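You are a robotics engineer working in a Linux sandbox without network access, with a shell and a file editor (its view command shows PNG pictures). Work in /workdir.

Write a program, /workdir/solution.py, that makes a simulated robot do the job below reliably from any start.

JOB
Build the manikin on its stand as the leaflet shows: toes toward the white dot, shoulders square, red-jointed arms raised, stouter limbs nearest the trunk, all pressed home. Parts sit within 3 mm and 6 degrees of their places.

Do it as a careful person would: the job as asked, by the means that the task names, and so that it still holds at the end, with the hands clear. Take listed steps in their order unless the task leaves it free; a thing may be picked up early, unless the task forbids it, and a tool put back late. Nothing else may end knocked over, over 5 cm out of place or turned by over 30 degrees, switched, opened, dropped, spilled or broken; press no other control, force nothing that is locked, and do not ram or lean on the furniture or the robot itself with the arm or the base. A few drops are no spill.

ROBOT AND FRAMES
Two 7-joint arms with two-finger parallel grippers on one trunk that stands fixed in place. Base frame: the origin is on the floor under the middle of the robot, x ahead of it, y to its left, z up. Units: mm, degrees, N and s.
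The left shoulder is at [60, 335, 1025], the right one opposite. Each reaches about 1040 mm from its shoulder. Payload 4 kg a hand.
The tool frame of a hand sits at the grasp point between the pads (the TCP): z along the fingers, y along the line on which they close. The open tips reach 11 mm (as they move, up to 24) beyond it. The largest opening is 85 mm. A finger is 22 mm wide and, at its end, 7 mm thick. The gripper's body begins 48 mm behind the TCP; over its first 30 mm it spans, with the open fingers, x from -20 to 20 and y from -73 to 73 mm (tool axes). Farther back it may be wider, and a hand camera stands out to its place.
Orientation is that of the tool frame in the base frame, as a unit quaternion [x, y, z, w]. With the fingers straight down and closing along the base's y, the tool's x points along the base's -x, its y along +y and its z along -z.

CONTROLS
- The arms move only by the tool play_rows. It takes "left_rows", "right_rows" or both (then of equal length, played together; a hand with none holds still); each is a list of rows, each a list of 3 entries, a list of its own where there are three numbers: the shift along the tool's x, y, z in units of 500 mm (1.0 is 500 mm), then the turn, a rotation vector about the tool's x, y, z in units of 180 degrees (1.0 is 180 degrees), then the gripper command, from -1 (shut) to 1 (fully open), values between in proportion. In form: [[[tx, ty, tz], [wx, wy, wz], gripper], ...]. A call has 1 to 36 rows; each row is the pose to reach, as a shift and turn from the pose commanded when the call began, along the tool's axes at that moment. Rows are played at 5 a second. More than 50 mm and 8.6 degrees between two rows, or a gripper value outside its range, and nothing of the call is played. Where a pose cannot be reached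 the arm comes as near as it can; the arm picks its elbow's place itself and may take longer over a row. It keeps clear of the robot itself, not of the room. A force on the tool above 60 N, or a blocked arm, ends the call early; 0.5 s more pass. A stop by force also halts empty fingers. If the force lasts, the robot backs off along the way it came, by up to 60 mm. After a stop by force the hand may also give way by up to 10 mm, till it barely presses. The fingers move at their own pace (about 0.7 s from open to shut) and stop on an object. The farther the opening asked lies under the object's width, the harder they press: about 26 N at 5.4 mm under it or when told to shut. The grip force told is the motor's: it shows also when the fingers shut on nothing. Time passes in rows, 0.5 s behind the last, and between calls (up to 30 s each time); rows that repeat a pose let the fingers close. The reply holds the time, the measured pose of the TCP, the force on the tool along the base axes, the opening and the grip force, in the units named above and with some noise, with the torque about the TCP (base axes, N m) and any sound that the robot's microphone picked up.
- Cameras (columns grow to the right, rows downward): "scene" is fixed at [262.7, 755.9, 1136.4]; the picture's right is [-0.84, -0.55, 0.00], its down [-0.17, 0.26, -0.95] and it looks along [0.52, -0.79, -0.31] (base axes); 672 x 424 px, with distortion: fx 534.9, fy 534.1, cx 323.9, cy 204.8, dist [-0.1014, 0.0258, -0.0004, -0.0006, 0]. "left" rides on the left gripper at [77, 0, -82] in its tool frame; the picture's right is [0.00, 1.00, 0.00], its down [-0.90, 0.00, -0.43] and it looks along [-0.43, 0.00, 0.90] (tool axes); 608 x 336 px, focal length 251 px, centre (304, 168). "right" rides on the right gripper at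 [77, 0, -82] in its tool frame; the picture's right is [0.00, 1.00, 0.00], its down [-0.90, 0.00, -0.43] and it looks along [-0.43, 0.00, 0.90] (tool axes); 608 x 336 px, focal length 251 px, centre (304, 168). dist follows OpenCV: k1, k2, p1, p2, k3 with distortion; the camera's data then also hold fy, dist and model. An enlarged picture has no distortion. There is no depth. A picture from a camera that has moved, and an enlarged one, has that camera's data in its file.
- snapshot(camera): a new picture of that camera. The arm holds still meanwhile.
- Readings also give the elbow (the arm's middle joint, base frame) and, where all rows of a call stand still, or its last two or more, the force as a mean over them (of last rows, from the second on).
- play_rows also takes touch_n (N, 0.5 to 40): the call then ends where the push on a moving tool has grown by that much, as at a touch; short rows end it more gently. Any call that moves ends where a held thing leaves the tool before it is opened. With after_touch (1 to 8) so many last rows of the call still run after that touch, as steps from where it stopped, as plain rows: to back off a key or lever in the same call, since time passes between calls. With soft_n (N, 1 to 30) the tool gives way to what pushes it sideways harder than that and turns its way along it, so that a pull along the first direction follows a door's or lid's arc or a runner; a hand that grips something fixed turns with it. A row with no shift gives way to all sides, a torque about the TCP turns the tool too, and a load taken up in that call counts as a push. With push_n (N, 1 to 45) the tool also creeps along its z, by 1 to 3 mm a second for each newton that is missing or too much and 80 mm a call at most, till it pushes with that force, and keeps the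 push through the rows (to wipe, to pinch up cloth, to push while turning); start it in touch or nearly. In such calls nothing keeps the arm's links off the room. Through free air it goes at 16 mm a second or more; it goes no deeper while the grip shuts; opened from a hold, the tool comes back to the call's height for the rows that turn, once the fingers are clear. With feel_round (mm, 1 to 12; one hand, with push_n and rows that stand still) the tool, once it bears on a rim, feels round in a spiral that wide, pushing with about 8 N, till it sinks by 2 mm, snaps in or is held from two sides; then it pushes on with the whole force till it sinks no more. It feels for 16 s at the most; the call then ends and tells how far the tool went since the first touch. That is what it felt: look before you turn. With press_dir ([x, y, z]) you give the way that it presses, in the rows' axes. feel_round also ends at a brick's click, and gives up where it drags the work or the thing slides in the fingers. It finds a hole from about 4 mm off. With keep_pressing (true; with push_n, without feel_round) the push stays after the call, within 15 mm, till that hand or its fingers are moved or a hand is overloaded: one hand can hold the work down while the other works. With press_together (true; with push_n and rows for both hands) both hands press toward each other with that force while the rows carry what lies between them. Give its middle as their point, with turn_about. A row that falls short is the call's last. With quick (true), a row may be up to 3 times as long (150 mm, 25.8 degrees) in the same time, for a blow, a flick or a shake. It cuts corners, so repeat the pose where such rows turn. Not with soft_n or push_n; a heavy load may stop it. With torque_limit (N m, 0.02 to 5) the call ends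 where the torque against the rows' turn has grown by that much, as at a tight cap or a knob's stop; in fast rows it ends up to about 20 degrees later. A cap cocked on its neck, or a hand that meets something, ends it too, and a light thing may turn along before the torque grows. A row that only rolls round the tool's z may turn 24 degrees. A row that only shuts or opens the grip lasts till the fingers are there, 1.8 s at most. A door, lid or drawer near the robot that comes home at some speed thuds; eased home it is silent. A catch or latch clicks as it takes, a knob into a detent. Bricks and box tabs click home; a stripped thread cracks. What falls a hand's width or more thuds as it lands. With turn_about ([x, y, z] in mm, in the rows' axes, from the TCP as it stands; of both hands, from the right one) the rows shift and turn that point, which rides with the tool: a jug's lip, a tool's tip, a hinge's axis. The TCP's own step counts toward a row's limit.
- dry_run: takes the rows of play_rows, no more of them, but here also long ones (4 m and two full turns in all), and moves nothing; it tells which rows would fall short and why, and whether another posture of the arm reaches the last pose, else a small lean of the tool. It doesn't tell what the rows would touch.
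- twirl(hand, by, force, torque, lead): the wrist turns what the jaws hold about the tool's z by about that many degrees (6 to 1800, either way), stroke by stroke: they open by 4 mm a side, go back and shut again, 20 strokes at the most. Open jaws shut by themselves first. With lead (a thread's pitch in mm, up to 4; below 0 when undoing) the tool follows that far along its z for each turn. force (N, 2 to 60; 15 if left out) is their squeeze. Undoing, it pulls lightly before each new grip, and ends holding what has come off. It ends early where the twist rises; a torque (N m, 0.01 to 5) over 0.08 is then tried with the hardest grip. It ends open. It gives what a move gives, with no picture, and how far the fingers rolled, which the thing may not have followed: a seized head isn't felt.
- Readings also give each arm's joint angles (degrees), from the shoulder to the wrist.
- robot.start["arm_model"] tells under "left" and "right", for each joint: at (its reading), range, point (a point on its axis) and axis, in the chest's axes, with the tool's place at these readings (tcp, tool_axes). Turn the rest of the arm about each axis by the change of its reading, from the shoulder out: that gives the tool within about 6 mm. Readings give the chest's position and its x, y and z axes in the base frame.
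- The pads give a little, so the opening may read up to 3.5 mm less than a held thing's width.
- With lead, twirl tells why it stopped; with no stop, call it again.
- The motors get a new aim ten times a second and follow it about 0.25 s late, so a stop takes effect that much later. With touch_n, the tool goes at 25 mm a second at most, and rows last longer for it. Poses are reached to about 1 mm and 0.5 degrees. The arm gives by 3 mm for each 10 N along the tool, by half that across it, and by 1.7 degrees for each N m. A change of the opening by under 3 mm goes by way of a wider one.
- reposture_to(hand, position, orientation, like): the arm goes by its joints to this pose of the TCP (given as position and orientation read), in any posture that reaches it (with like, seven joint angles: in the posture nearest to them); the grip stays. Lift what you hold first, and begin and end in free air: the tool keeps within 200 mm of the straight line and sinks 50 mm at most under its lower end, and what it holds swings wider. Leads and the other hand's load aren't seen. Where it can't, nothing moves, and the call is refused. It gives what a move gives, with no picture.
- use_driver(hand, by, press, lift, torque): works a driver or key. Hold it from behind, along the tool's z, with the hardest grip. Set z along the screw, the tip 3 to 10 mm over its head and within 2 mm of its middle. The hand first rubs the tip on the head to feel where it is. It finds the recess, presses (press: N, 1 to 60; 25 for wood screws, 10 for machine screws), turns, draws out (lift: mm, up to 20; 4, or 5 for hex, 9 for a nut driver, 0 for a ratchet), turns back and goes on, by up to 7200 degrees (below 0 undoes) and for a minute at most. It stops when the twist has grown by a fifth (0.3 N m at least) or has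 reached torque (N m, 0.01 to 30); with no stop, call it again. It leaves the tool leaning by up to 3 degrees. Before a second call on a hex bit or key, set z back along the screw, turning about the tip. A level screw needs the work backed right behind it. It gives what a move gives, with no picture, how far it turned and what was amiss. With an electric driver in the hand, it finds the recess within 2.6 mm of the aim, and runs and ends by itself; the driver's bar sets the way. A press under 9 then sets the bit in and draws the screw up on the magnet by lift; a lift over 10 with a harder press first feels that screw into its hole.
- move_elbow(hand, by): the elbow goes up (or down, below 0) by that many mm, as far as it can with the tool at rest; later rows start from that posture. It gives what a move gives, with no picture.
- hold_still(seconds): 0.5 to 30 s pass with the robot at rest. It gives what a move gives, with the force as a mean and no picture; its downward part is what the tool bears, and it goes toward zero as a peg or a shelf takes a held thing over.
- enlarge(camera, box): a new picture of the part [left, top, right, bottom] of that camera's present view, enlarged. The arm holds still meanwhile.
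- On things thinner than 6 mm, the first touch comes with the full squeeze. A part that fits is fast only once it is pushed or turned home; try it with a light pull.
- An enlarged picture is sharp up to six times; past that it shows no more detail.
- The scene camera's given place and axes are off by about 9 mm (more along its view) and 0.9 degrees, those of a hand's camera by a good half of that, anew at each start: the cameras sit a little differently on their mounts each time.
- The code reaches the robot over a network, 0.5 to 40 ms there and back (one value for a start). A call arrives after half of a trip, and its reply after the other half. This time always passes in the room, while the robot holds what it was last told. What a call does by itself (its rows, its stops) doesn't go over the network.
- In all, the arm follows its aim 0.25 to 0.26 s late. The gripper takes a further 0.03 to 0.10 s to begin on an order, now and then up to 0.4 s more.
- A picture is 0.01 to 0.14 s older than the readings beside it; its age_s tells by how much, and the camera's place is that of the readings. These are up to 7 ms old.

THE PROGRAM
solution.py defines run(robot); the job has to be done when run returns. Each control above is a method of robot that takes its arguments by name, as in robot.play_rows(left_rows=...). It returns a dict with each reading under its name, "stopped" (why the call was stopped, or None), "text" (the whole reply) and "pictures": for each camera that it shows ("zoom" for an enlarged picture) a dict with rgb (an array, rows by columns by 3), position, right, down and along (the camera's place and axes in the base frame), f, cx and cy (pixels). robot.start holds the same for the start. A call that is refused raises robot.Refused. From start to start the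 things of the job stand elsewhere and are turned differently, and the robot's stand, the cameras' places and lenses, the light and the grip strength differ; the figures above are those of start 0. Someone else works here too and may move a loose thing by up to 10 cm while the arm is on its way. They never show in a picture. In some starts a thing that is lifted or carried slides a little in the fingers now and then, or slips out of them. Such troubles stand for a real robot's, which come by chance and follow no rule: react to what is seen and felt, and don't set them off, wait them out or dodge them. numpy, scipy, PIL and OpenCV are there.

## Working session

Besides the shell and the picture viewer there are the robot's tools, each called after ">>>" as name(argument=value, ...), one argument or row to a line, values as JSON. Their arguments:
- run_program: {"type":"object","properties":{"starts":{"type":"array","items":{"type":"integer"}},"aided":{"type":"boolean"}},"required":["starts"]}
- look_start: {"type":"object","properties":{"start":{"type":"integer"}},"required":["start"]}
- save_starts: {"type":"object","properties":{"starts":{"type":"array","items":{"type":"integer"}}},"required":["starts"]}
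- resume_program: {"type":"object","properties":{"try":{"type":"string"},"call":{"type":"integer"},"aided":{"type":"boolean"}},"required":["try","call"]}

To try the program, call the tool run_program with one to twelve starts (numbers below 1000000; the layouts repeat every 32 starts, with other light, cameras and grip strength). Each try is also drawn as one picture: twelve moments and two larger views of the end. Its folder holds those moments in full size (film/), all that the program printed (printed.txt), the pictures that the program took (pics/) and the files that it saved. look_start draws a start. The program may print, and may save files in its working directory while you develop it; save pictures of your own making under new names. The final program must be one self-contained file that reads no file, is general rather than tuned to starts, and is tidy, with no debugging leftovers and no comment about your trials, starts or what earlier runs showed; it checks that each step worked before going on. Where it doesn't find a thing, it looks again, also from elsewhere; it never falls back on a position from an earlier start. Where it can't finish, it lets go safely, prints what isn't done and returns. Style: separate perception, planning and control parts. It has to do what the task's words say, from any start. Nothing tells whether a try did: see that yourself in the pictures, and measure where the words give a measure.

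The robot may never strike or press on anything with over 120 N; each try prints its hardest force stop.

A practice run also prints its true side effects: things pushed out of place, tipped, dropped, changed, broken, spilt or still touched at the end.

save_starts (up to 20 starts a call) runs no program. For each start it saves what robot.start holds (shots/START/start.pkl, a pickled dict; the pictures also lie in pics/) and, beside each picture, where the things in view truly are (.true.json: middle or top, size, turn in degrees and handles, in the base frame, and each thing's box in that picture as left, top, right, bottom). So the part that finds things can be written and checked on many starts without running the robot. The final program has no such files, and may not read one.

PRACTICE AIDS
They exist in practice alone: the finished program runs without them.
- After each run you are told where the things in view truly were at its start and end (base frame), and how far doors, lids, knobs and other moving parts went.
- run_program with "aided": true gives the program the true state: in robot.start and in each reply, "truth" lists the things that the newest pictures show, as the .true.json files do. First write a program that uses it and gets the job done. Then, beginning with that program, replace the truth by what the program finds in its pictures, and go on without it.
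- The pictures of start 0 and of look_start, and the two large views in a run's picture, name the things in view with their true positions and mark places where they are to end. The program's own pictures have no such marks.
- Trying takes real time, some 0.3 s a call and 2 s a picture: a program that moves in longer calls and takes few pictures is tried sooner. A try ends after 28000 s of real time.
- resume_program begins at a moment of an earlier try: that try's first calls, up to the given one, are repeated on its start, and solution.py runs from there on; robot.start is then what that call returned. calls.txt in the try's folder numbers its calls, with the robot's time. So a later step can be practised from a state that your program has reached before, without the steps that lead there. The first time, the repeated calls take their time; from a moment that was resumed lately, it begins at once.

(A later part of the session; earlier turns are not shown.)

>>> run_program(
  starts=[2,3,4,5,6,7,8,9,10,11],
)

```text
start 2: the program ran to its end; ended at 722 s after 637 calls; force stops 0; side effects: none; picture: runs/029_start2/film.png
truly, at the start (base frame, mm): manikin stand middle [736.0, -30.0, 753.0], turned -79.0 degrees; manikin hip block middle [752.0, 282.0, 764.0], turned -99.0 degrees; manikin foot middle [657.0, 247.0, 759.0], turned -99.0 degrees; manikin shin middle [737.0, 193.0, 775.0], turned -99.0 degrees; manikin thigh middle [766.0, 371.0, 779.0], turned -99.0 degrees; manikin foot middle [686.0, -188.0, 759.0], turned -89.0 degrees; manikin shin middle [773.0, -196.0, 775.0], turned -89.0 degrees; manikin thigh middle [778.0, -376.0, 779.0], turned -89.0 degrees; manikin waist ball middle [681.0, 344.0, 760.0], turned -99.0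 degrees; manikin chest middle [776.0, -286.0, 772.0], turned -89.0 degrees; manikin head middle [697.0, -338.0, 767.0], turned -89.0 degrees; manikin upper arm middle [656.0, 196.0, 771.0], turned -99.0 degrees; manikin forearm middle [689.0, 394.0, 768.0], turned -99.0 degrees; manikin hand middle [673.0, 295.0, 762.0], turned -99.0 degrees; manikin upper arm middle [696.0, -288.0, 771.0], turned -89.0 degrees; manikin forearm middle [698.0, -388.0, 768.0], turned -89.0 degrees
truly, at the end (base frame, mm): manikin stand middle [736.0, -30.0, 753.0], turned -79.0 degrees; manikin hip block middle [743.0, -28.0, 876.0], turned -79.0 degrees; manikin foot middle [733.0, -18.0, 769.0], turned -79.0 degrees; manikin shin middle [740.0, -16.0, 797.0], turned -155.0 degrees; manikin thigh middle [740.0, -16.0, 846.0], turned -169.0 degrees; manikin foot middle [738.0, -42.0, 769.0], turned -79.0 degrees; manikin shin middle [745.0, -41.0, 797.0], turned -78.0 degrees; manikin thigh middle [745.0, -41.0, 846.0], turned -68.0 degrees; manikin waist ball middle [743.0, -28.0, 894.0], turned -145.0 degrees; manikin chest middle [743.0, -28.0, 921.0], turned -79.0 degrees; manikin head middle [742.0, -28.0, 954.0], turned -67.0 degrees; manikin upper arm middle [738.0, -2.0, 954.0], turned -169.0 degrees; manikin forearm middle [747.0, -55.0, 988.0], turned -138.0 degrees; manikin hand middle [738.0, -2.0, 1013.0], turned -79.0 degrees; manikin upper arm middle [747.0, -55.0, 954.0], turned -8.0 degrees; manikin forearm middle [738.0, -2.0, 988.0], turned -46.0 degrees
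The manikin is built.

start 3: the program ran to its end; ended at 800 s after 752 calls; force stops 0; side effects: none; picture: runs/029_start3/film.png
truly, at the start (base frame, mm): manikin stand middle [738.0, -55.0, 753.0], turned -90.0 degrees; manikin hip block middle [760.0, 276.0, 764.0], turned -75.0 degrees; manikin foot middle [689.0, 205.0, 759.0], turned -75.0 degrees; manikin shin middle [783.0, 189.0, 775.0], turned -75.0 degrees; manikin thigh middle [737.0, 363.0, 779.0], turned -75.0 degrees; manikin foot middle [648.0, -203.0, 759.0], turned -82.0 degrees; manikin shin middle [736.0, -200.0, 775.0], turned -82.0 degrees; manikin thigh middle [762.0, -378.0, 779.0], turned -82.0 degrees; manikin waist ball middle [670.0, 304.0, 760.0], turned -75.0 degrees; manikin chest middle [749.0, -289.0, 772.0], turned -82.0 degrees; manikin head middle [677.0, -351.0, 767.0], turned -82.0 degrees; manikin upper arm middle [708.0, 158.0, 771.0], turned -75.0 degrees; manikin forearm middle [657.0, 352.0, 768.0], turned -75.0 degrees; manikin hand middle [683.0, 255.0, 762.0], turned -75.0 degrees; manikin upper arm middle [670.0, -301.0, 771.0], turned -82.0 degrees; manikin forearm middle [684.0, -400.0, 768.0], turned -82.0 degrees
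truly, at the end (base frame, mm): manikin stand middle [738.0, -54.0, 753.0], turned -90.0 degrees; manikin hip block middle [744.0, -54.0, 876.0], turned -90.0 degrees; manikin foot middle [737.0, -42.0, 769.0], turned -90.0 degrees; manikin shin middle [744.0, -42.0, 797.0], turned -146.0 degrees; manikin thigh middle [744.0, -42.0, 846.0], turned -155.0 degrees; manikin foot middle [737.0, -67.0, 769.0], turned -89.0 degrees; manikin shin middle [744.0, -67.0, 797.0], turned -72.0 degrees; manikin thigh middle [744.0, -67.0, 846.0], turned -61.0 degrees; manikin waist ball middle [744.0, -54.0, 894.0], turned -116.0 degrees; manikin chest middle [744.0, -54.0, 921.0], turned -90.0 degrees; manikin head middle [744.0, -54.0, 955.0], turned -61.0 degrees; manikin upper arm middle [744.0, -28.0, 954.0], turned -124.0 degrees; manikin forearm middle [744.0, -28.0, 988.0], turned -126.0 degrees; manikin upper arm middle [744.0, -81.0, 954.0], turned -21.0 degrees; manikin forearm middle [744.0, -81.0, 988.0], turned -53.0 degrees; manikin parts board middle [709.0, -296.0, 748.0], turned -82.0 degrees
SETBACK the hand is not seen in the fingers
SETBACK the hand is not seen in the fingers
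SETBACK the hand was put down to be taken anew
The manikin is built.

start 4: the program ran to its end; ended at 754 s after 660 calls; force stops 0; side effects: none; picture: runs/029_start4/film.png
truly, at the start (base frame, mm): manikin stand middle [749.0, -56.0, 753.0], turned -82.0 degrees; manikin hip block middle [740.0, 273.0, 764.0], turned -80.0 degrees; manikin foot middle [663.0, 209.0, 759.0], turned -80.0 degrees; manikin shin middle [756.0, 184.0, 775.0], turned -80.0 degrees; manikin thigh middle [725.0, 362.0, 779.0], turned -80.0 degrees; manikin foot middle [689.0, -209.0, 759.0], turned -94.0 degrees; manikin shin middle [776.0, -225.0, 775.0], turned -94.0 degrees; manikin thigh middle [762.0, -405.0, 779.0], turned -94.0 degrees; manikin waist ball middle [653.0, 309.0, 760.0], turned -80.0 degrees; manikin chest middle [769.0, -315.0, 772.0], turned -94.0 degrees; manikin head middle [686.0, -359.0, 767.0], turned -94.0 degrees; manikin upper arm middle [679.0, 161.0, 771.0], turned -80.0 degrees; manikin forearm middle [644.0, 358.0, 768.0], turned -80.0 degrees; manikin hand middle [661.0, 259.0, 762.0], turned -80.0 degrees; manikin upper arm middle [689.0, -309.0, 771.0], turned -94.0 degrees; manikin forearm middle [682.0, -409.0, 768.0], turned -94.0 degrees
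truly, at the end (base frame, mm): manikin stand middle [749.0, -56.0, 753.0], turned -82.0 degrees; manikin hip block middle [755.0, -55.0, 876.0], turned -82.0 degrees; manikin foot middle [746.0, -44.0, 769.0], turned -81.0 degrees; manikin shin middle [754.0, -43.0, 797.0], turned -143.0 degrees; manikin thigh middle [754.0, -43.0, 846.0], turned -151.0 degrees; manikin foot middle [750.0, -69.0, 769.0], turned -82.0 degrees; manikin shin middle [757.0, -68.0, 797.0], turned -86.0 degrees; manikin thigh middle [757.0, -68.0, 846.0], turned -66.0 degrees; manikin waist ball middle [755.0, -55.0, 894.0], turned -148.0 degrees; manikin chest middle [755.0, -55.0, 921.0], turned -82.0 degrees; manikin head middle [755.0, -55.0, 954.0], turned -76.0 degrees; manikin upper arm middle [751.0, -29.0, 954.0], turned -122.0 degrees; manikin forearm middle [759.0, -81.0, 988.0], turned -92.0 degrees; manikin upper arm middle [759.0, -81.0, 954.0], turned -17.0 degrees; manikin forearm middle [751.0, -29.0, 988.0], turned -65.0 degrees; manikin parts board middle [701.0, 266.0, 748.0], turned -80.0 degrees
The manikin is built.

start 5: the program ran to its end; ended at 793 s after 720 calls; force stops 0; side effects: none; picture: runs/029_start5/film.png
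truly, at the start (base frame, mm): manikin stand middle [752.0, -4.0, 753.0], turned -69.0 degrees; manikin hip block middle [776.0, 267.0, 764.0], turned -92.0 degrees; manikin foot middle [688.0, 220.0, 759.0], turned -92.0 degrees; manikin shin middle [773.0, 177.0, 775.0], turned -92.0 degrees; manikin thigh middle [780.0, 357.0, 779.0], turned -92.0 degrees; manikin foot middle [672.0, -213.0, 759.0], turned -86.0 degrees; manikin shin middle [759.0, -218.0, 775.0], turned -86.0 degrees; manikin thigh middle [771.0, -397.0, 779.0], turned -86.0 degrees; manikin waist ball middle [698.0, 320.0, 760.0], turned -92.0 degrees; manikin chest middle [765.0, -307.0, 772.0], turned -86.0 degrees; manikin head middle [689.0, -363.0, 767.0], turned -86.0 degrees; manikin upper arm middle [693.0, 170.0, 771.0], turned -92.0 degrees; manikin forearm middle [700.0, 370.0, 768.0], turned -92.0 degrees; manikin hand middle [696.0, 270.0, 762.0], turned -92.0 degrees; manikin upper arm middle [685.0, -313.0, 771.0], turned -86.0 degrees; manikin forearm middle [692.0, -413.0, 768.0], turned -86.0 degrees
truly, at the end (base frame, mm): manikin stand middle [752.0, -5.0, 753.0], turned -69.0 degrees; manikin hip block middle [758.0, -2.0, 876.0], turned -69.0 degrees; manikin foot middle [747.0, 7.0, 769.0], turned -70.0 degrees; manikin shin middle [753.0, 9.0, 797.0], turned -141.0 degrees; manikin thigh middle [753.0, 9.0, 846.0], turned -121.0 degrees; manikin foot middle [755.0, -17.0, 769.0], turned -69.0 degrees; manikin shin middle [762.0, -14.0, 797.0], turned -76.0 degrees; manikin thigh middle [762.0, -14.0, 846.0], turned -135.0 degrees; manikin waist ball middle [758.0, -2.0, 894.0], turned -131.0 degrees; manikin chest middle [758.0, -2.0, 921.0], turned -69.0 degrees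; manikin head middle [758.0, -2.0, 955.0], turned -40.0 degrees; manikin upper arm middle [748.0, 23.0, 954.0], turned -150.0 degrees; manikin forearm middle [767.0, -27.0, 988.0], turned -121.0 degrees; manikin hand middle [748.0, 23.0, 1013.0], turned -81.0 degrees; manikin upper arm middle [767.0, -27.0, 954.0], turned -6.0 degrees; manikin forearm middle [748.0, 23.0, 988.0], turned -44.0 degrees
SETBACK the thigh slipped out of the fingers
SETBACK the right arm refused: it found no way there; nothing moved
The manikin is built.

start 6: the program ran to its end; ended at 761 s after 674 calls; force stops 0; side effects: none; picture: runs/029_start6/film.png
truly, at the start (base frame, mm): manikin stand middle [753.0, 32.0, 753.0], turned -76.0 degrees; manikin hip block middle [757.0, 285.0, 764.0], turned -76.0 degrees; manikin foot middle [684.0, 216.0, 759.0], turned -76.0 degrees; manikin shin middle [778.0, 198.0, 775.0], turned -76.0 degrees; manikin thigh middle [735.0, 373.0, 779.0], turned -76.0 degrees; manikin foot middle [675.0, -207.0, 759.0], turned -87.0 degrees; manikin shin middle [763.0, -212.0, 775.0], turned -87.0 degrees; manikin thigh middle [773.0, -392.0, 779.0], turned -87.0 degrees; manikin waist ball middle [667.0, 314.0, 760.0], turned -76.0 degrees; manikin chest middle [768.0, -302.0, 772.0], turned -87.0 degrees; manikin head middle [691.0, -357.0, 767.0], turned -87.0 degrees; manikin upper arm middle [703.0, 169.0, 771.0], turned -76.0 degrees; manikin forearm middle [655.0, 363.0, 768.0], turned -76.0 degrees; manikin hand middle [679.0, 266.0, 762.0], turned -76.0 degrees; manikin upper arm middle [688.0, -307.0, 771.0], turned -87.0 degrees; manikin forearm middle [693.0, -406.0, 768.0], turned -87.0 degrees
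truly, at the end (base frame, mm): manikin stand middle [753.0, 31.0, 753.0], turned -77.0 degrees; manikin hip block middle [759.0, 33.0, 876.0], turned -76.0 degrees; manikin foot middle [749.0, 43.0, 769.0], turned -76.0 degrees; manikin shin middle [756.0, 45.0, 797.0], turned -132.0 degrees; manikin thigh middle [756.0, 45.0, 846.0], turned -142.0 degrees; manikin foot middle [755.0, 19.0, 769.0], turned -75.0 degrees; manikin shin middle [762.0, 21.0, 797.0], turned -74.0 degrees; manikin thigh middle [762.0, 21.0, 846.0], turned -64.0 degrees; manikin waist ball middle [759.0, 33.0, 894.0], turned -122.0 degrees; manikin chest middle [759.0, 33.0, 921.0], turned -77.0 degrees; manikin head middle [759.0, 33.0, 954.0], turned -64.0 degrees; manikin upper arm middle [754.0, 59.0, 954.0], turned -143.0 degrees; manikin forearm middle [765.0, 7.0, 988.0], turned -124.0 degrees; manikin hand middle [754.0, 59.0, 1013.0], turned -76.0 degrees; manikin upper arm middle [765.0, 7.0, 954.0], turned -13.0 degrees; manikin forearm middle [754.0, 59.0, 988.0], turned -43.0 degrees
The manikin is built.

start 7: the program ran to its end; ended at 1000 s after 1018 calls; force stops 0; side effects: none; picture: runs/029_start7/film.png
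truly, at the start (base frame, mm): manikin stand middle [752.0, 17.0, 753.0], turned -109.0 degrees; manikin hip block middle [748.0, 278.0, 764.0], turned -95.0 degrees; manikin foot middle [657.0, 235.0, 759.0], turned -95.0 degrees; manikin shin middle [740.0, 188.0, 775.0], turned -95.0 degrees; manikin thigh middle [756.0, 367.0, 779.0], turned -95.0 degrees; manikin foot middle [676.0, -192.0, 759.0], turned -90.0 degrees; manikin shin middle [764.0, -201.0, 775.0], turned -90.0 degrees; manikin thigh middle [764.0, -381.0, 779.0], turned -90.0 degrees; manikin waist ball middle [672.0, 334.0, 760.0], turned -95.0 degrees; manikin chest middle [764.0, -291.0, 772.0], turned -90.0 degrees; manikin head middle [684.0, -341.0, 767.0], turned -90.0 degrees; manikin upper arm middle [659.0, 185.0, 771.0], turned -95.0 degrees; manikin forearm middle [677.0, 384.0, 768.0], turned -95.0 degrees; manikin hand middle [668.0, 285.0, 762.0], turned -95.0 degrees; manikin upper arm middle [684.0, -291.0, 771.0], turned -90.0 degrees; manikin forearm middle [684.0, -391.0, 768.0], turned -90.0 degrees
truly, at the end (base frame, mm): manikin stand middle [751.0, 17.0, 753.0], turned -110.0 degrees; manikin hip block middle [757.0, 14.0, 876.0], turned -109.0 degrees; manikin foot middle [754.0, 29.0, 769.0], turned -108.0 degrees; manikin shin middle [761.0, 26.0, 797.0], turned -114.0 degrees; manikin thigh middle [761.0, 26.0, 846.0], turned -124.0 degrees; manikin foot middle [746.0, 5.0, 769.0], turned -109.0 degrees; manikin shin middle [753.0, 3.0, 797.0], turned -41.0 degrees; manikin thigh middle [753.0, 3.0, 846.0], turned -29.0 degrees; manikin waist ball middle [757.0, 14.0, 894.0], turned -133.0 degrees; manikin chest middle [757.0, 14.0, 921.0], turned -109.0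 degrees; manikin head middle [757.0, 14.0, 955.0], turned -59.0 degrees; manikin upper arm middle [765.0, 39.0, 954.0], turned -163.0 degrees; manikin forearm middle [748.0, -11.0, 988.0], turned -124.0 degrees; manikin hand middle [668.0, 284.0, 762.0], turned -95.0 degrees; manikin upper arm middle [748.0, -11.0, 954.0], turned -18.0 degrees; manikin forearm middle [588.0, -333.0, 745.0], turned -175.0 degrees
SETBACK the forearm slipped out of the fingers
SETBACK no forearm is to be seen
SETBACK no forearm is to be seen
SETBACK no forearm is to be seen
SETBACK no forearm is to be seen
SETBACK no forearm is to be seen
SETBACK no forearm is to be seen
SETBACK no forearm is to be seen
Not done: a forearm is not mounted; a hand is not mounted; a hand is not mounted.

start 8: the program ran to its end; ended at 451 s after 465 calls; force stops 0; side effects: none; picture: runs/029_start8/film.png
truly, at the start (base frame, mm): manikin stand middle [743.0, -2.0, 753.0], turned -89.0 degrees; manikin hip block middle [740.0, 281.0, 764.0], turned -78.0 degrees; manikin foot middle [665.0, 214.0, 759.0], turned -78.0 degrees; manikin shin middle [759.0, 193.0, 775.0], turned -78.0 degrees; manikin thigh middle [722.0, 369.0, 779.0], turned -78.0 degrees; manikin foot middle [660.0, -211.0, 759.0], turned -92.0 degrees; manikin shin middle [747.0, -224.0, 775.0], turned -92.0 degrees; manikin thigh middle [742.0, -404.0, 779.0], turned -92.0 degrees; manikin waist ball middle [652.0, 314.0, 760.0], turned -78.0 degrees; manikin chest middle [744.0, -314.0, 772.0], turned -92.0 degrees; manikin head middle [663.0, -361.0, 767.0], turned -92.0 degrees; manikin upper arm middle [683.0, 167.0, 771.0], turned -78.0 degrees; manikin forearm middle [641.0, 363.0, 768.0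], turned -78.0 degrees; manikin hand middle [662.0, 265.0, 762.0], turned -78.0 degrees; manikin upper arm middle [664.0, -311.0, 771.0], turned -92.0 degrees; manikin forearm middle [661.0, -411.0, 768.0], turned -92.0 degrees
truly, at the end (base frame, mm): manikin stand middle [743.0, -2.0, 753.0], turned -89.0 degrees; manikin hip block middle [740.0, 281.0, 764.0], turned -78.0 degrees; manikin foot middle [741.0, 11.0, 769.0], turned -90.0 degrees; manikin shin middle [759.0, 193.0, 775.0], turned -78.0 degrees; manikin thigh middle [722.0, 369.0, 779.0], turned -78.0 degrees; manikin foot middle [741.0, -15.0, 770.0], turned -84.0 degrees; manikin shin middle [747.0, -224.0, 775.0], turned -92.0 degrees; manikin thigh middle [742.0, -404.0, 779.0], turned -92.0 degrees; manikin waist ball middle [652.0, 314.0, 760.0], turned -78.0 degrees; manikin chest middle [744.0, -314.0, 772.0], turned -92.0 degrees; manikin head middle [663.0, -361.0, 767.0], turned -92.0 degrees; manikin upper arm middle [683.0, 167.0, 771.0], turned -78.0 degrees; manikin forearm middle [641.0, 363.0, 768.0], turned -78.0 degrees; manikin hand middle [662.0, 265.0, 762.0], turned -78.0 degrees; manikin upper arm middle [664.0, -311.0, 771.0], turned -92.0 degrees; manikin forearm middle [661.0, -411.0, 768.0], turned -92.0 degrees
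SETBACK the foot slipped out of the fingers
SETBACK no foot is to be seen
SETBACK no foot is to be seen
SETBACK no foot is to be seen
SETBACK no foot is to be seen
SETBACK no foot is to be seen
SETBACK no foot is to be seen
Not done: a foot is not mounted; a shin is not mounted; a shin is not mounted; a thigh is not mounted; a thigh is not mounted; a hip block is not mounted; a waist ball is not mounted; a chest is not mounted; a head is not mounted; a upper arm is not mounted; a upper arm is not mounted; a forearm is not mounted; a forearm is not mounted; a hand is not mounted; a hand is not mounted.

start 9: the program ran to its end; ended at 821 s after 746 calls; force stops 0; side effects: none; picture: runs/029_start9/film.png
truly, at the start (base frame, mm): manikin stand middle [764.0, 11.0, 753.0], turned -122.0 degrees; manikin hip block middle [767.0, 282.0, 764.0], turned -93.0 degrees; manikin foot middle [678.0, 236.0, 759.0], turned -93.0 degrees; manikin shin middle [763.0, 192.0, 775.0], turned -93.0 degrees; manikin thigh middle [771.0, 372.0, 779.0], turned -93.0 degrees; manikin foot middle [649.0, -212.0, 759.0], turned -78.0 degrees; manikin shin middle [736.0, -204.0, 775.0], turned -78.0 degrees; manikin thigh middle [774.0, -380.0, 779.0], turned -78.0 degrees; manikin waist ball middle [690.0, 336.0, 760.0], turned -93.0 degrees; manikin chest middle [755.0, -292.0, 772.0], turned -78.0 degrees; manikin head middle [687.0, -358.0, 767.0], turned -78.0 degrees; manikin upper arm middle [683.0, 186.0, 771.0], turned -93.0 degrees; manikin forearm middle [692.0, 386.0, 768.0], turned -93.0 degrees; manikin hand middle [688.0, 286.0, 762.0], turned -93.0 degrees; manikin upper arm middle [677.0, -309.0, 771.0], turned -78.0 degrees; manikin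 forearm middle [697.0, -406.0, 768.0], turned -78.0 degrees
truly, at the end (base frame, mm): manikin stand middle [764.0, 11.0, 753.0], turned -122.0 degrees; manikin hip block middle [769.0, 8.0, 876.0], turned -122.0 degrees; manikin foot middle [770.0, 22.0, 769.0], turned -123.0 degrees; manikin shin middle [776.0, 18.0, 797.0], turned -104.0 degrees; manikin thigh middle [776.0, 18.0, 846.0], turned -114.0 degrees; manikin foot middle [756.0, 1.0, 769.0], turned -122.0 degrees; manikin shin middle [763.0, -3.0, 797.0], turned -40.0 degrees; manikin thigh middle [763.0, -3.0, 846.0], turned -19.0 degrees; manikin waist ball middle [769.0, 8.0, 894.0], turned -114.0 degrees; manikin chest middle [769.0, 8.0, 921.0], turned 58.0 degrees; manikin head middle [769.0, 8.0, 954.0], turned -49.0 degrees; manikin upper arm middle [783.0, 30.0, 954.0], turned -153.0 degrees; manikin forearm middle [755.0, -15.0, 988.0], turned -125.0 degrees; manikin hand middle [755.0, -15.0, 1013.0], turned -107.0 degrees; manikin upper arm middle [755.0, -15.0, 954.0], turned -18.0 degrees; manikin parts board middle [715.0, -300.0, 748.0], turned -78.0 degrees
SETBACK the chest slipped out of the fingers
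SETBACK the hand slipped out of the fingers
The manikin is built.

start 10: the program ran to its end; ended at 804 s after 694 calls; force stops 0; side effects: none; picture: runs/029_start10/film.png
truly, at the start (base frame, mm): manikin stand middle [743.0, -10.0, 753.0], turned -101.0 degrees; manikin hip block middle [776.0, 271.0, 764.0], turned -91.0 degrees; manikin foot middle [688.0, 222.0, 759.0], turned -91.0 degrees; manikin shin middle [775.0, 181.0, 775.0], turned -91.0 degrees; manikin thigh middle [777.0, 361.0, 779.0], turned -91.0 degrees; manikin foot middle [657.0, -190.0, 759.0], turned -86.0 degrees; manikin shin middle [745.0, -194.0, 775.0], turned -86.0 degrees; manikin thigh middle [757.0, -374.0, 779.0], turned -86.0 degrees; manikin waist ball middle [697.0, 322.0, 760.0], turned -91.0 degrees; manikin chest middle [751.0, -284.0, 772.0], turned -86.0 degrees; manikin head middle [674.0, -339.0, 767.0], turned -86.0 degrees; manikin upper arm middle [695.0, 172.0, 771.0], turned -91.0 degrees; manikin forearm middle [697.0, 372.0, 768.0], turned -91.0 degrees; manikin hand middle [696.0, 272.0, 762.0], turned -91.0 degrees; manikin upper arm middle [671.0, -290.0, 771.0], turned -86.0 degrees; manikin forearm middle [678.0, -389.0, 768.0], turned -86.0 degrees
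truly, at the end (base frame, mm): manikin stand middle [743.0, -10.0, 753.0], turned -101.0 degrees; manikin hip block middle [749.0, -11.0, 876.0], turned -100.0 degrees; manikin foot middle [744.0, 2.0, 769.0], turned -99.0 degrees; manikin shin middle [751.0, 1.0, 797.0], turned -110.0 degrees; manikin thigh middle [751.0, 1.0, 846.0], turned -121.0 degrees; manikin foot middle [740.0, -22.0, 769.0], turned -101.0 degrees; manikin shin middle [747.0, -24.0, 797.0], turned -26.0 degrees; manikin thigh middle [747.0, -24.0, 846.0], turned -16.0 degrees; manikin waist ball middle [749.0, -11.0, 894.0], turned -111.0 degrees; manikin chest middle [749.0, -11.0, 921.0], turned -100.0 degrees; manikin head middle [749.0, -11.0, 954.0], turned -56.0 degrees; manikin upper arm middle [754.0, 15.0, 954.0], turned -157.0 degrees; manikin forearm middle [744.0, -37.0, 988.0], turned -121.0 degrees; manikin upper arm middle [744.0, -37.0, 954.0], turned -6.0 degrees; manikin forearm middle [754.0, 15.0, 988.0], turned -47.0 degrees; manikin parts board middle [710.0, -287.0, 748.0], turned -86.0 degrees
The manikin is built.

start 11: the program ran to its end; ended at 735 s after 653 calls; force stops 0; side effects: none; picture: runs/029_start11/film.png
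truly, at the start (base frame, mm): manikin stand middle [743.0, 11.0, 753.0], turned -73.0 degrees; manikin hip block middle [763.0, 288.0, 764.0], turned -87.0 degrees; manikin foot middle [678.0, 235.0, 759.0], turned -87.0 degrees; manikin shin middle [767.0, 199.0, 775.0], turned -87.0 degrees; manikin thigh middle [759.0, 378.0, 779.0], turned -87.0 degrees; manikin foot middle [674.0, -207.0, 759.0], turned -87.0 degrees; manikin shin middle [761.0, -212.0, 775.0], turned -87.0 degrees; manikin thigh middle [771.0, -392.0, 779.0], turned -87.0 degrees; manikin waist ball middle [681.0, 335.0, 760.0], turned -87.0 degrees; manikin chest middle [766.0, -302.0, 772.0], turned -87.0 degrees; manikin head middle [689.0, -356.0, 767.0], turned -87.0 degrees; manikin upper arm middle [687.0, 185.0, 771.0], turned -87.0 degrees; manikin forearm middle [678.0, 385.0, 768.0], turned -87.0 degrees; manikin hand middle [683.0, 285.0, 762.0], turned -87.0 degrees; manikin upper arm middle [686.0, -306.0, 771.0], turned -87.0 degrees; manikin forearm middle [692.0, -406.0, 768.0], turned -87.0 degrees
truly, at the end (base frame, mm): manikin stand middle [743.0, 11.0, 753.0], turned -73.0 degrees; manikin hip block middle [749.0, 13.0, 876.0], turned -72.0 degrees; manikin foot middle [738.0, 22.0, 769.0], turned -72.0 degrees; manikin shin middle [745.0, 24.0, 797.0], turned -140.0 degrees; manikin thigh middle [745.0, 24.0, 846.0], turned -149.0 degrees; manikin foot middle [746.0, -2.0, 769.0], turned -73.0 degrees; manikin shin middle [753.0, 1.0, 797.0], turned -70.0 degrees; manikin thigh middle [753.0, 1.0, 846.0], turned -59.0 degrees; manikin waist ball middle [749.0, 13.0, 894.0], turned -129.0 degrees; manikin chest middle [749.0, 13.0, 921.0], turned -73.0 degrees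; manikin head middle [749.0, 13.0, 956.0], turned -59.0 degrees; manikin upper arm middle [741.0, 38.0, 954.0], turned -149.0 degrees; manikin forearm middle [741.0, 38.0, 988.0], turned -122.0 degrees; manikin hand middle [741.0, 38.0, 1013.0], turned -73.0 degrees; manikin upper arm middle [757.0, -12.0, 954.0], turned -9.0 degrees; manikin forearm middle [757.0, -12.0, 988.0], turned -50.0 degrees
The manikin is built.
```

```bash
cd /workdir; for s in 2 3 4 5 6 7 8 9 10 11; do echo "== $s: $(grep -c 'above' runs/029_start$s/log.txt) lowerings, $(grep -c DEV runs/029_start$s/log.txt) DEV; $(tail -1 runs/029_start$s/log.txt)"; grep -h "DEV hand\|DEV head\|cannot\|reposture\|pop\|thud" runs/029_start$s/log.txt | tail -n +3 | cut -c1-250; done
```

```text
== 2: 16 lowerings, 16 DEV; REAL 1150 CPU 119
  DEV head [-0.41 -0.23 -0.33 -0.05 -0.08 -0.  ]
  DEV hand [ 0.07 -0.13  0.67 -0.16  0.03  0.79]
  DEV hand [ 0.03 -1.12  0.22 -0.11  0.05  0.1 ]
== 3: 16 lowerings, 16 DEV; REAL 1384 CPU 169
  DEV head [-0.36 -0.44  0.43 -0.45 -0.04 -0.  ]
  DEV hand [-0.22 -0.2   0.63 -0.16 -0.12  0.88]
  DEV hand [-0.1  -0.24  0.38 -0.21 -0.11  0.79]
== 4: 17 lowerings, 16 DEV; REAL 1142 CPU 117
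  DEV head [-0.18 -0.2  -0.31 -0.21 -0.05  0.  ]
  DEV hand [ 0.2   0.    0.46 -0.3  -0.04  1.29]
  DEV hand [ 0.09 -0.64  0.57 -0.19  0.06  0.03]
== 5: 16 lowerings, 16 DEV; REAL 1277 CPU 146
   >> right 258.7 follow stopped in row 11 (right hand): the held thing left the tool; the comm ['heard: thud']
  cannot right [  21.   50.   36.   89.  138.  -41. -151.] 3 right hand would fall short: row 2, 3 (row 2: joint 7 at its end (1 is at the shoulder); short by 147.0 mm and 86.0 degrees; another posture of the arm reaches the last pose)
  reposture right [  36.   36.   58.   85.  144.  -63. -156.] [-13.  79. -39.  54. -43.  54. -66.]
  DEV head [-0.65 -0.41  0.09 -0.08 -0.1   0.  ]
  DEV hand [-0.68 -0.78  0.54 -0.28 -0.09 -8.09]
  DEV hand [ 0.   -0.78  0.38 -0.18  0.01  0.36]
== 6: 16 lowerings, 16 DEV; REAL 1164 CPU 118
  DEV head [-0.31 -0.85  0.08 -0.11 -0.04 -0.  ]
  DEV hand [-0.13 -1.    0.74 -0.1  -0.01  0.85]
  DEV hand [ 0.02 -0.64  0.93 -0.04  0.02 -0.38]
== 7: 14 lowerings, 13 DEV; REAL 1668 CPU 202
   >> right 336.7 follow stopped in row 6 (right hand): the force on the tool changed by as muc ['heard: pop, pop']
  DEV head [ 0.13 -0.31  0.86 -0.41  0.14  0.  ]
== 8: 1 lowerings, 1 DEV; REAL 800 CPU 149
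== 9: 18 lowerings, 16 DEV; REAL 1311 CPU 148
  DEV head [-0.58 -0.56  0.54 -0.47  0.04 -0.  ]
  DEV hand [ 0.62 -0.24  0.47  0.18 -0.06  5.61]
  DEV hand [ 0.66 -0.43  0.74 -0.29 -0.05 -2.15]
== 10: 16 lowerings, 16 DEV; REAL 1205 CPU 111
  DEV head [-0.44 -0.72 -0.5  -0.33 -0.03 -0.  ]
  DEV hand [ 0.04 -1.25  1.06 -0.22 -0.    0.3 ]
  DEV hand [ 0.32 -0.92  0.25 -0.16  0.13 -0.82]
== 11: 17 lowerings, 16 DEV; REAL 1112 CPU 110
  DEV head [-0.06 -0.86  0.97  0.   -0.05  0.  ]
  DEV hand [-0.32 -0.46  0.95 -0.19  0.04  1.01]
  DEV hand [-0.11 -0.65  0.11 -0.26 -0.05 -0.94]
```

```bash
cd /workdir && grep -B12 -A12 "pop, pop" runs/029_start7/log.txt | cut -c1-175; echo ======; grep -B16 "DEV hand.*-8.09" runs/029_start5/log.txt | cut -c1-175;  echo ======; grep -A45 "hand slipped" runs/029_start9/log.txt | grep -v "inspect\|see_mounted.*0\.[89]\|1\.00 " | cut -c1-175
```

```text
  fit36 see_mounted thigh [-0.42 -0.08  0.07  0.17  0.24 -0.  ] 0.91 [(164, 94), (203, 88)] at [761.67  27.35 814.98] tilt 0.3
  DEV thigh [ 0.25 -0.45  0.07 -0.29  0.03 -0.  ]
STATE 245 5
PLAN thigh right at [ 764. -381.  772.] az -0 62 lean 45 45 w 19.6 cost 0.2 0.6
  fit37 see_loose thigh [ 0.13 -0.2   0.02 -0.    0.   -0.  ] 0.99 [(179, 98)] at [ 763.91 -381.16  749.05] tilt 0.0
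  fit38 see_loose thigh [-0.01  0.02  0.02 -0.    0.    0.  ] 0.97 [(187, 97)] at [ 763.9  -381.14  749.07] tilt 0.0
  fingers right 0 19.4 21.9 [-0.26  0.08 -0.07] [ -34.   62.  -45.  100.  133.   29. -103.] 317.9
  fit39 see_bearers shin [-0.45  0.38  0.   -0.    0.    0.  ] 0.97 [(139, 97)] at [753.82   4.02 770.91] tilt 0.0
  fit40 see_bearers shin [ 0.15 -0.23  0.    0.    0.    0.  ] 0.93 [(40, 92)] at [753.97   3.79 770.91] tilt 0.0
  fit41 register shin [-0.36  0.43  0.2  -0.    0.    0.  ] 0.94 [(88, 94)] at [753.61   4.23 771.11] tilt 0.0
  fit42 see_held thigh [-0.58  0.03 -0.31 -0.48 -0.32 -0.  ] 0.93 [(97, 84), (137, 99)] at [740.25 -19.78 827.32] tilt 0.7
  above [0.  0.  9.7] [ 1.17 -0.11  9.88]
   >> right 336.7 follow stopped in row 6 (right hand): the force on the tool changed by as muc ['heard: pop, pop']
    [-0.03  0.39  6.48] [ 0.2 -0.2 -0.2] 19.4 False
   >> right 340.0 follow  ['heard: snap, snap']
    [-0.43  0.39 -0.02] [-0.6 -0.3  1.8] 19.4 True
  fingers right 22.9 22.8 0.1 [-0.03 -0.18  0.54] [  8.  55. -10.  72. 127. -32. -88.] 342.5
  fit43 see_mounted thigh [-0.44 -0.54 -0.03 -0.3   0.21 -0.  ] 0.97 [(169, 97), (118, 96)] at [753.45   3.13 814.88] tilt 0.4
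  DEV thigh [-0.14 -0.83 -0.02 -0.36  0.04 -0.  ]
STATE 283 6
PLAN hip block left at [748. 278. 760.] az -5 -18 lean 45 45 w 43.7 cost 0.6 1.0
  fit44 see_loose hip block [0.01 0.12 0.03 0.   0.   0.22] 0.97 [(208, 97)] at [747.79 278.02 749.04] tilt 0.0
  fit45 see_loose hip block [ 0.29 -0.26  0.09  0.    0.    0.07] 0.93 [(205, 93)] at [748.07 277.75 749.13] tilt 0.0
  fingers left 0 40.6 21.5 [0.01 0.28 0.14] [-29.  71. -58. 102. 133.  45. -97.] 359.6
  fit46 see_bearers thigh [-0.45 -0.81  0.01  0.    0.   -0.  ] 0.91 [(256, 91)] at [761.43  26.7  814.92] tilt 0.0
======
STATE 615 14
PLAN hand left at [695. 271. 762.] az -1 20 lean 45 45 w 13.5 cost 0.2 1.0
  fit113 see_loose hand [ 0.09  0.24  0.01  0.    0.   -0.69] 1.00 [(95, 100)] at [695.26 270.75 748.46] tilt 0.0
  fit114 see_loose hand [ 0.27 -0.29  0.01  0.    0.   -0.27] 1.00 [(114, 100)] at [695.53 270.46 748.48] tilt 0.0
  fingers left 0 13.1 22.9 [ 0.11 -0.26 -0.15] [ 22.  51.  22. 115.  15. -30. -29.] 707.8
  fit115 see_bearers forearm [-0.41  0.65  0.02 -0.    0.   -0.  ] 0.97 [(116, 96)] at [748.39  24.22 967.48] tilt 0.0
  fit116 see_bearers forearm [ 0.36 -1.19  0.   -0.    0.   -0.  ] 0.93 [(60, 93)] at [748.74  23.03 967.46] tilt 0.0
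  fit117 register forearm [-1.1  -0.9   1.65  0.    0.   -0.  ] 0.98 [(151, 98)] at [747.64  22.13 969.11] tilt 0.0
  fit118 see_held hand [ 0.7  -0.29  0.48  1.9  -1.84 -0.61] 0.62 [(42, 61)] at [ 722.77   14.79 1012.23] tilt 2.6
  fit119 see_held hand [ 0.39 -0.12  0.38  1.13 -3.57 -0.18] 0.75 [(44, 75)] at [ 722.59   14.78 1012.14] tilt 3.7
  fit120 see_held hand [  0.86  -0.09   1.65   1.16  -1.69 -12.21] 0.81 [(43, 81)] at [ 722.61   14.8  1013.39] tilt 2.0
  above [0.  0.  9.7] [ 0.29  0.   10.48]
   >> left 722.6 follow  ['heard: snap']
    [0.59 0.7  1.38] [-0.5  1.   3. ] 12.7 True
  fingers left 15.3 15.0 0.1 [0.21 0.25 0.1 ] [ 58.  61.  61.  42. -10.  69. -61.] 728.3
  fit121 see_mounted hand [-0.91  0.4   0.54 -0.18  0.23 -8.09] 0.86 [(85, 80), (128, 89)] at [747.78  23.4  998.99] tilt 0.3
  DEV hand [-0.68 -0.78  0.54 -0.28 -0.09 -8.09]
======
SETBACK the hand slipped out of the fingers
  fit115 <genexpr> stand [-0.78 -1.03 -0.   -0.    0.    0.07] 0.88 [(436, 97), (324, 75)] at [768.47   7.44 757.13] tilt 0.0
  id [660. 249. 761.] 1.87 ('hand', False, array([665., 247., 753.]))
  id [ 666. -259.  761.] 1.97 ('hand', True, array([ 665., -259.,  762.]))
  fit128 see_mounted forearm [ 0. -0.  0.  0.  0. -0.] 0.00 [] at [782.32  30.02 967.13] tilt 0.0
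  fit129 see_mounted forearm [0. 0. 0. 0. 0. 0.] 0.00 [] at [754.61 -15.15 967.13] tilt 0.0
STATE 638 14
PLAN hand left at [665. 247. 753.] az -41 -32 lean 49 45 w 13.5 cost 3.2 9.6
  fit130 see_loose hand [ 0.92 -0.83  0.5   1.83 -2.93  0.14] 0.99 [(101, 99)] at [675.59 237.21 754.23] tilt 95.0
  fit131 see_loose hand [-0.67  0.65  0.47  1.11 -0.68  0.07] 0.99 [(122, 99)] at [674.92 237.85 754.64] tilt 94.7
  fingers left 0 12.7 34.5 [-0.01 -0.08  0.31] [-44.  71. -55. 112. -21. -17. -82.] 721.1
  fit132 see_bearers forearm [ 0.48  1.11  0.03 -0.    0.   -0.  ] 0.90 [(62, 90)] at [755.09 -14.04 967.16] tilt 0.0
  fit133 see_bearers forearm [ 0.51 -0.29  0.01 -0.    0.    0.  ] 0.93 [(73, 93)] at [755.6  -14.33 967.14] tilt 0.0
  fit134 register forearm [-0.87 -0.52  0.74 -0.    0.    0.  ] 0.90 [(77, 89)] at [754.73 -14.85 967.87] tilt 0.0
  fit135 see_held hand [ 0.23 -0.17 -1.52 -1.29 -2.    0.68] 0.88 [(45, 80), (95, 91)] at [ 731.11    0.66 1010.64] tilt 2.3
  above [0.  0.  9.7] [0.02 0.23 9.76]
   >> left 743.7 nudge  ['heard: snap']
    [ 0.32 -0.07 -0.24] [-1.  -0.   2.8] 12.7 True
  fingers left 16.2 16.2 0.0 [ 0.08 -0.06  0.18] [  4.  40. -35.  78.  36.  23. -18.] 747.3
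  DEV hand [ 0.62 -0.24  0.47  0.18 -0.06  5.61]
STATE 672 15
PLAN hand right at [ 665. -259.  762.] az -77 58 lean 45 45 w 8.5 cost 0.2 3.1
  fingers right 0 8.0 35.1 [0.14 0.03 0.47] [  26.   67.   -5.   61.   49.   76. -129.] 766.4
  fit139 see_bearers forearm [-0.24 -1.09  0.03  0.    0.    0.  ] 0.93 [(115, 93)] at [783.08  29.75 967.15] tilt 0.0
  fit140 see_bearers forearm [ 0.43  1.26  0.01 -0.   -0.    0.  ] 0.93 [(46, 93)] at [783.5   31.01 967.14] tilt 0.0
  fit141 register forearm [-0.77 -0.33  0.99 -0.    0.    0.  ] 0.89 [(111, 89)] at [782.73  30.68 968.12] tilt 0.0
  fit142 see_held hand [ 0.06  0.38 -0.98  0.62  0.83  0.44] 0.90 [(21, 61), (65, 98)] at [ 771.35   11.98 1010.51] tilt 1.1
  above [0.  0.  9.7] [ 0.05  0.21 10.1 ]
   >> right 783.8 follow  ['heard: snap']
    [-0.85  0.01 -0.5 ] [-0.2 -0.5  0.7] 8.7 True
  fingers right 12.2 12.5 0.1 [0.24 0.11 0.08] [ -6.  68. -85.  50.  58.  57.  16.] 786.3
```

```bash
cd /workdir && grep -A14 "^PLAN hip" runs/029_start7/log.txt | grep ">>\|    \[" | cut -c1-120; grep -B3 -A22 "forearm slipped" runs/029_start7/log.txt | grep -v see_mounted | cut -c1-150; ls runs/029_start7/pics | grep png | grep -v zoom | tail -42 | head -30 | tr '\n' ' '; echo; grep -B8 -A3 "foot slipped" runs/029_start8/log.txt | cut -c1-150;  ls runs/029_start8/pics | grep png | sed -n 40,70p | tr '\n' ' '
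```

```text
   >> left 378.4 follow stopped in row 5 (left hand): the force on the tool changed by as much []
    [-1.06 -1.85 15.  ] [0.2 0.5 3.5] 40.6 False
    [-0.86 -1.95 15.  ] [-0.2  0.7  4.8] 40.6 False
    [ 0.14 -2.15 15.  ] [-0.1  0.1  6.4] 40.6 False
    [-0.26  0.05  0.3 ] [-0.5  0.1  1.5] 40.6 False
  fit87 see_loose forearm [ 0.06  0.08  0.03 -0.    0.    0.  ] 0.99 [(154, 98)] at [ 683.94 -391.04  748.95] tilt 0.0
  fingers right 0 10.7 21.9 [-0.24 -0.02  0.1 ] [  8.  49.  16. 116.   7. -29. -20.] 618.3
   >> right 622.2 follow stopped in row 9 (right hand): the held thing left the tool; the comma []
SETBACK the forearm slipped out of the fingers
  fit88 <genexpr> stand [ 0.07  0.65 -0.   -0.    0.   -0.37] 0.96 [(441, 97), (324, 94)] at [757.03  14.92 757.91] tilt 0.0
  id [669. 284. 762.] 1.95 ('hand', True, array([668., 284., 762.]))
  id [679. 385. 762.] 1.94 ('forearm', True, array([677., 384., 764.]))
  id [555. 529. 762.] 0 None
  id [ 684. -241.  762.] 1.97 ('hand', True, array([ 684., -241.,  762.]))
  id [ 588. -340.  762.] 0 None
  id [557.  43. 762.] 0 None
  id [558.  77. 762.] 0 None
  id [563.  34. 762.] 0 None
  id [ 567. -125.  762.] 0 None
765_left.png 767_right.png 775_left.png 776_right.png 782_left.png 783_right.png 814_left.png 816_right.png 820_left.png 821_right.png 822_left.png 825_right.png 832_left.png 834_right.png 840_left.png 841_right.png 847_left.png 848_right.png 879_left.png 881_right.png 885_left.png 886_right.png 887_left.png 890_right.png 898_left.png 900_right.png 906_left.png 907_right.png 913_left.png 914_right.png 
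  fit9 see_loose foot [ 0.23 -0.28 -0.    0.    0.   -0.06] 0.99 [(150, 99)] at [ 668.2  -210.66  748.16] tilt 0.0
  fit10 see_loose foot [ 0.04 -0.5   0.02  0.    0.   -0.06] 0.99 [(143, 99)] at [ 668.23 -211.16  748.18] tilt 0.0
  fingers right 0 13.2 34.6 [-0.01  0.2   0.05] [ -14.   64.  -50.  116.  133.   59. -125.] 162.5
  fit11 see_bearers stand [ 0.36 -0.11 -0.06  0.    0.    0.  ] 0.97 [(181, 97)] at [749.36  -1.53 757.12] tilt 0.0
  fit12 see_bearers stand [-0.04  0.18  0.05  0.   -0.   -0.  ] 0.95 [(78, 94)] at [749.32  -1.34 757.23] tilt 0.0
  fit13 register stand [0.16 0.06 0.14 0.   0.   0.  ] 0.96 [(90, 95)] at [749.48  -1.28 757.32] tilt 0.0
  fit14 see_held foot [ 0.29  0.26  0.6  -0.48 -0.1   0.2 ] 0.95 [(47, 87), (69, 100)] at [722.32 -14.98 772.19] tilt 0.6
   >> right 173.1 follow stopped in row 3 (right hand): the held thing left the tool; the comma []
SETBACK the foot slipped out of the fingers
  fit15 <genexpr> stand [-0.99  0.72 -0.    0.    0.   -0.28] 0.82 [(321, 79), (307, 85)] at [748.32  -0.65 757.18] tilt 0.0
  id [687. 164. 761.] 1.91 ('upper arm', True, array([683., 168., 767.]))
  id [662. 265. 761.] 1.96 ('hand', True, array([662., 265., 762.]))
091_left.png 092_zoom.png 093_right.png 094_zoom.png 095_zoom.png 096_zoom.png 102_zoom.png 105_zoom.png 118_zoom.png 121_zoom.png 122_zoom.png 135_zoom.png 136_zoom.png 143_zoom.png 146_zoom.png 155_zoom.png 158_zoom.png 159_zoom.png 170_left.png 171_zoom.png 172_right.png 173_zoom.png 174_zoom.png 175_zoom.png 176_left.png 177_right.png 178_left.png 179_zoom.png 180_zoom.png 181_zoom.png 182_zoom.png 
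```

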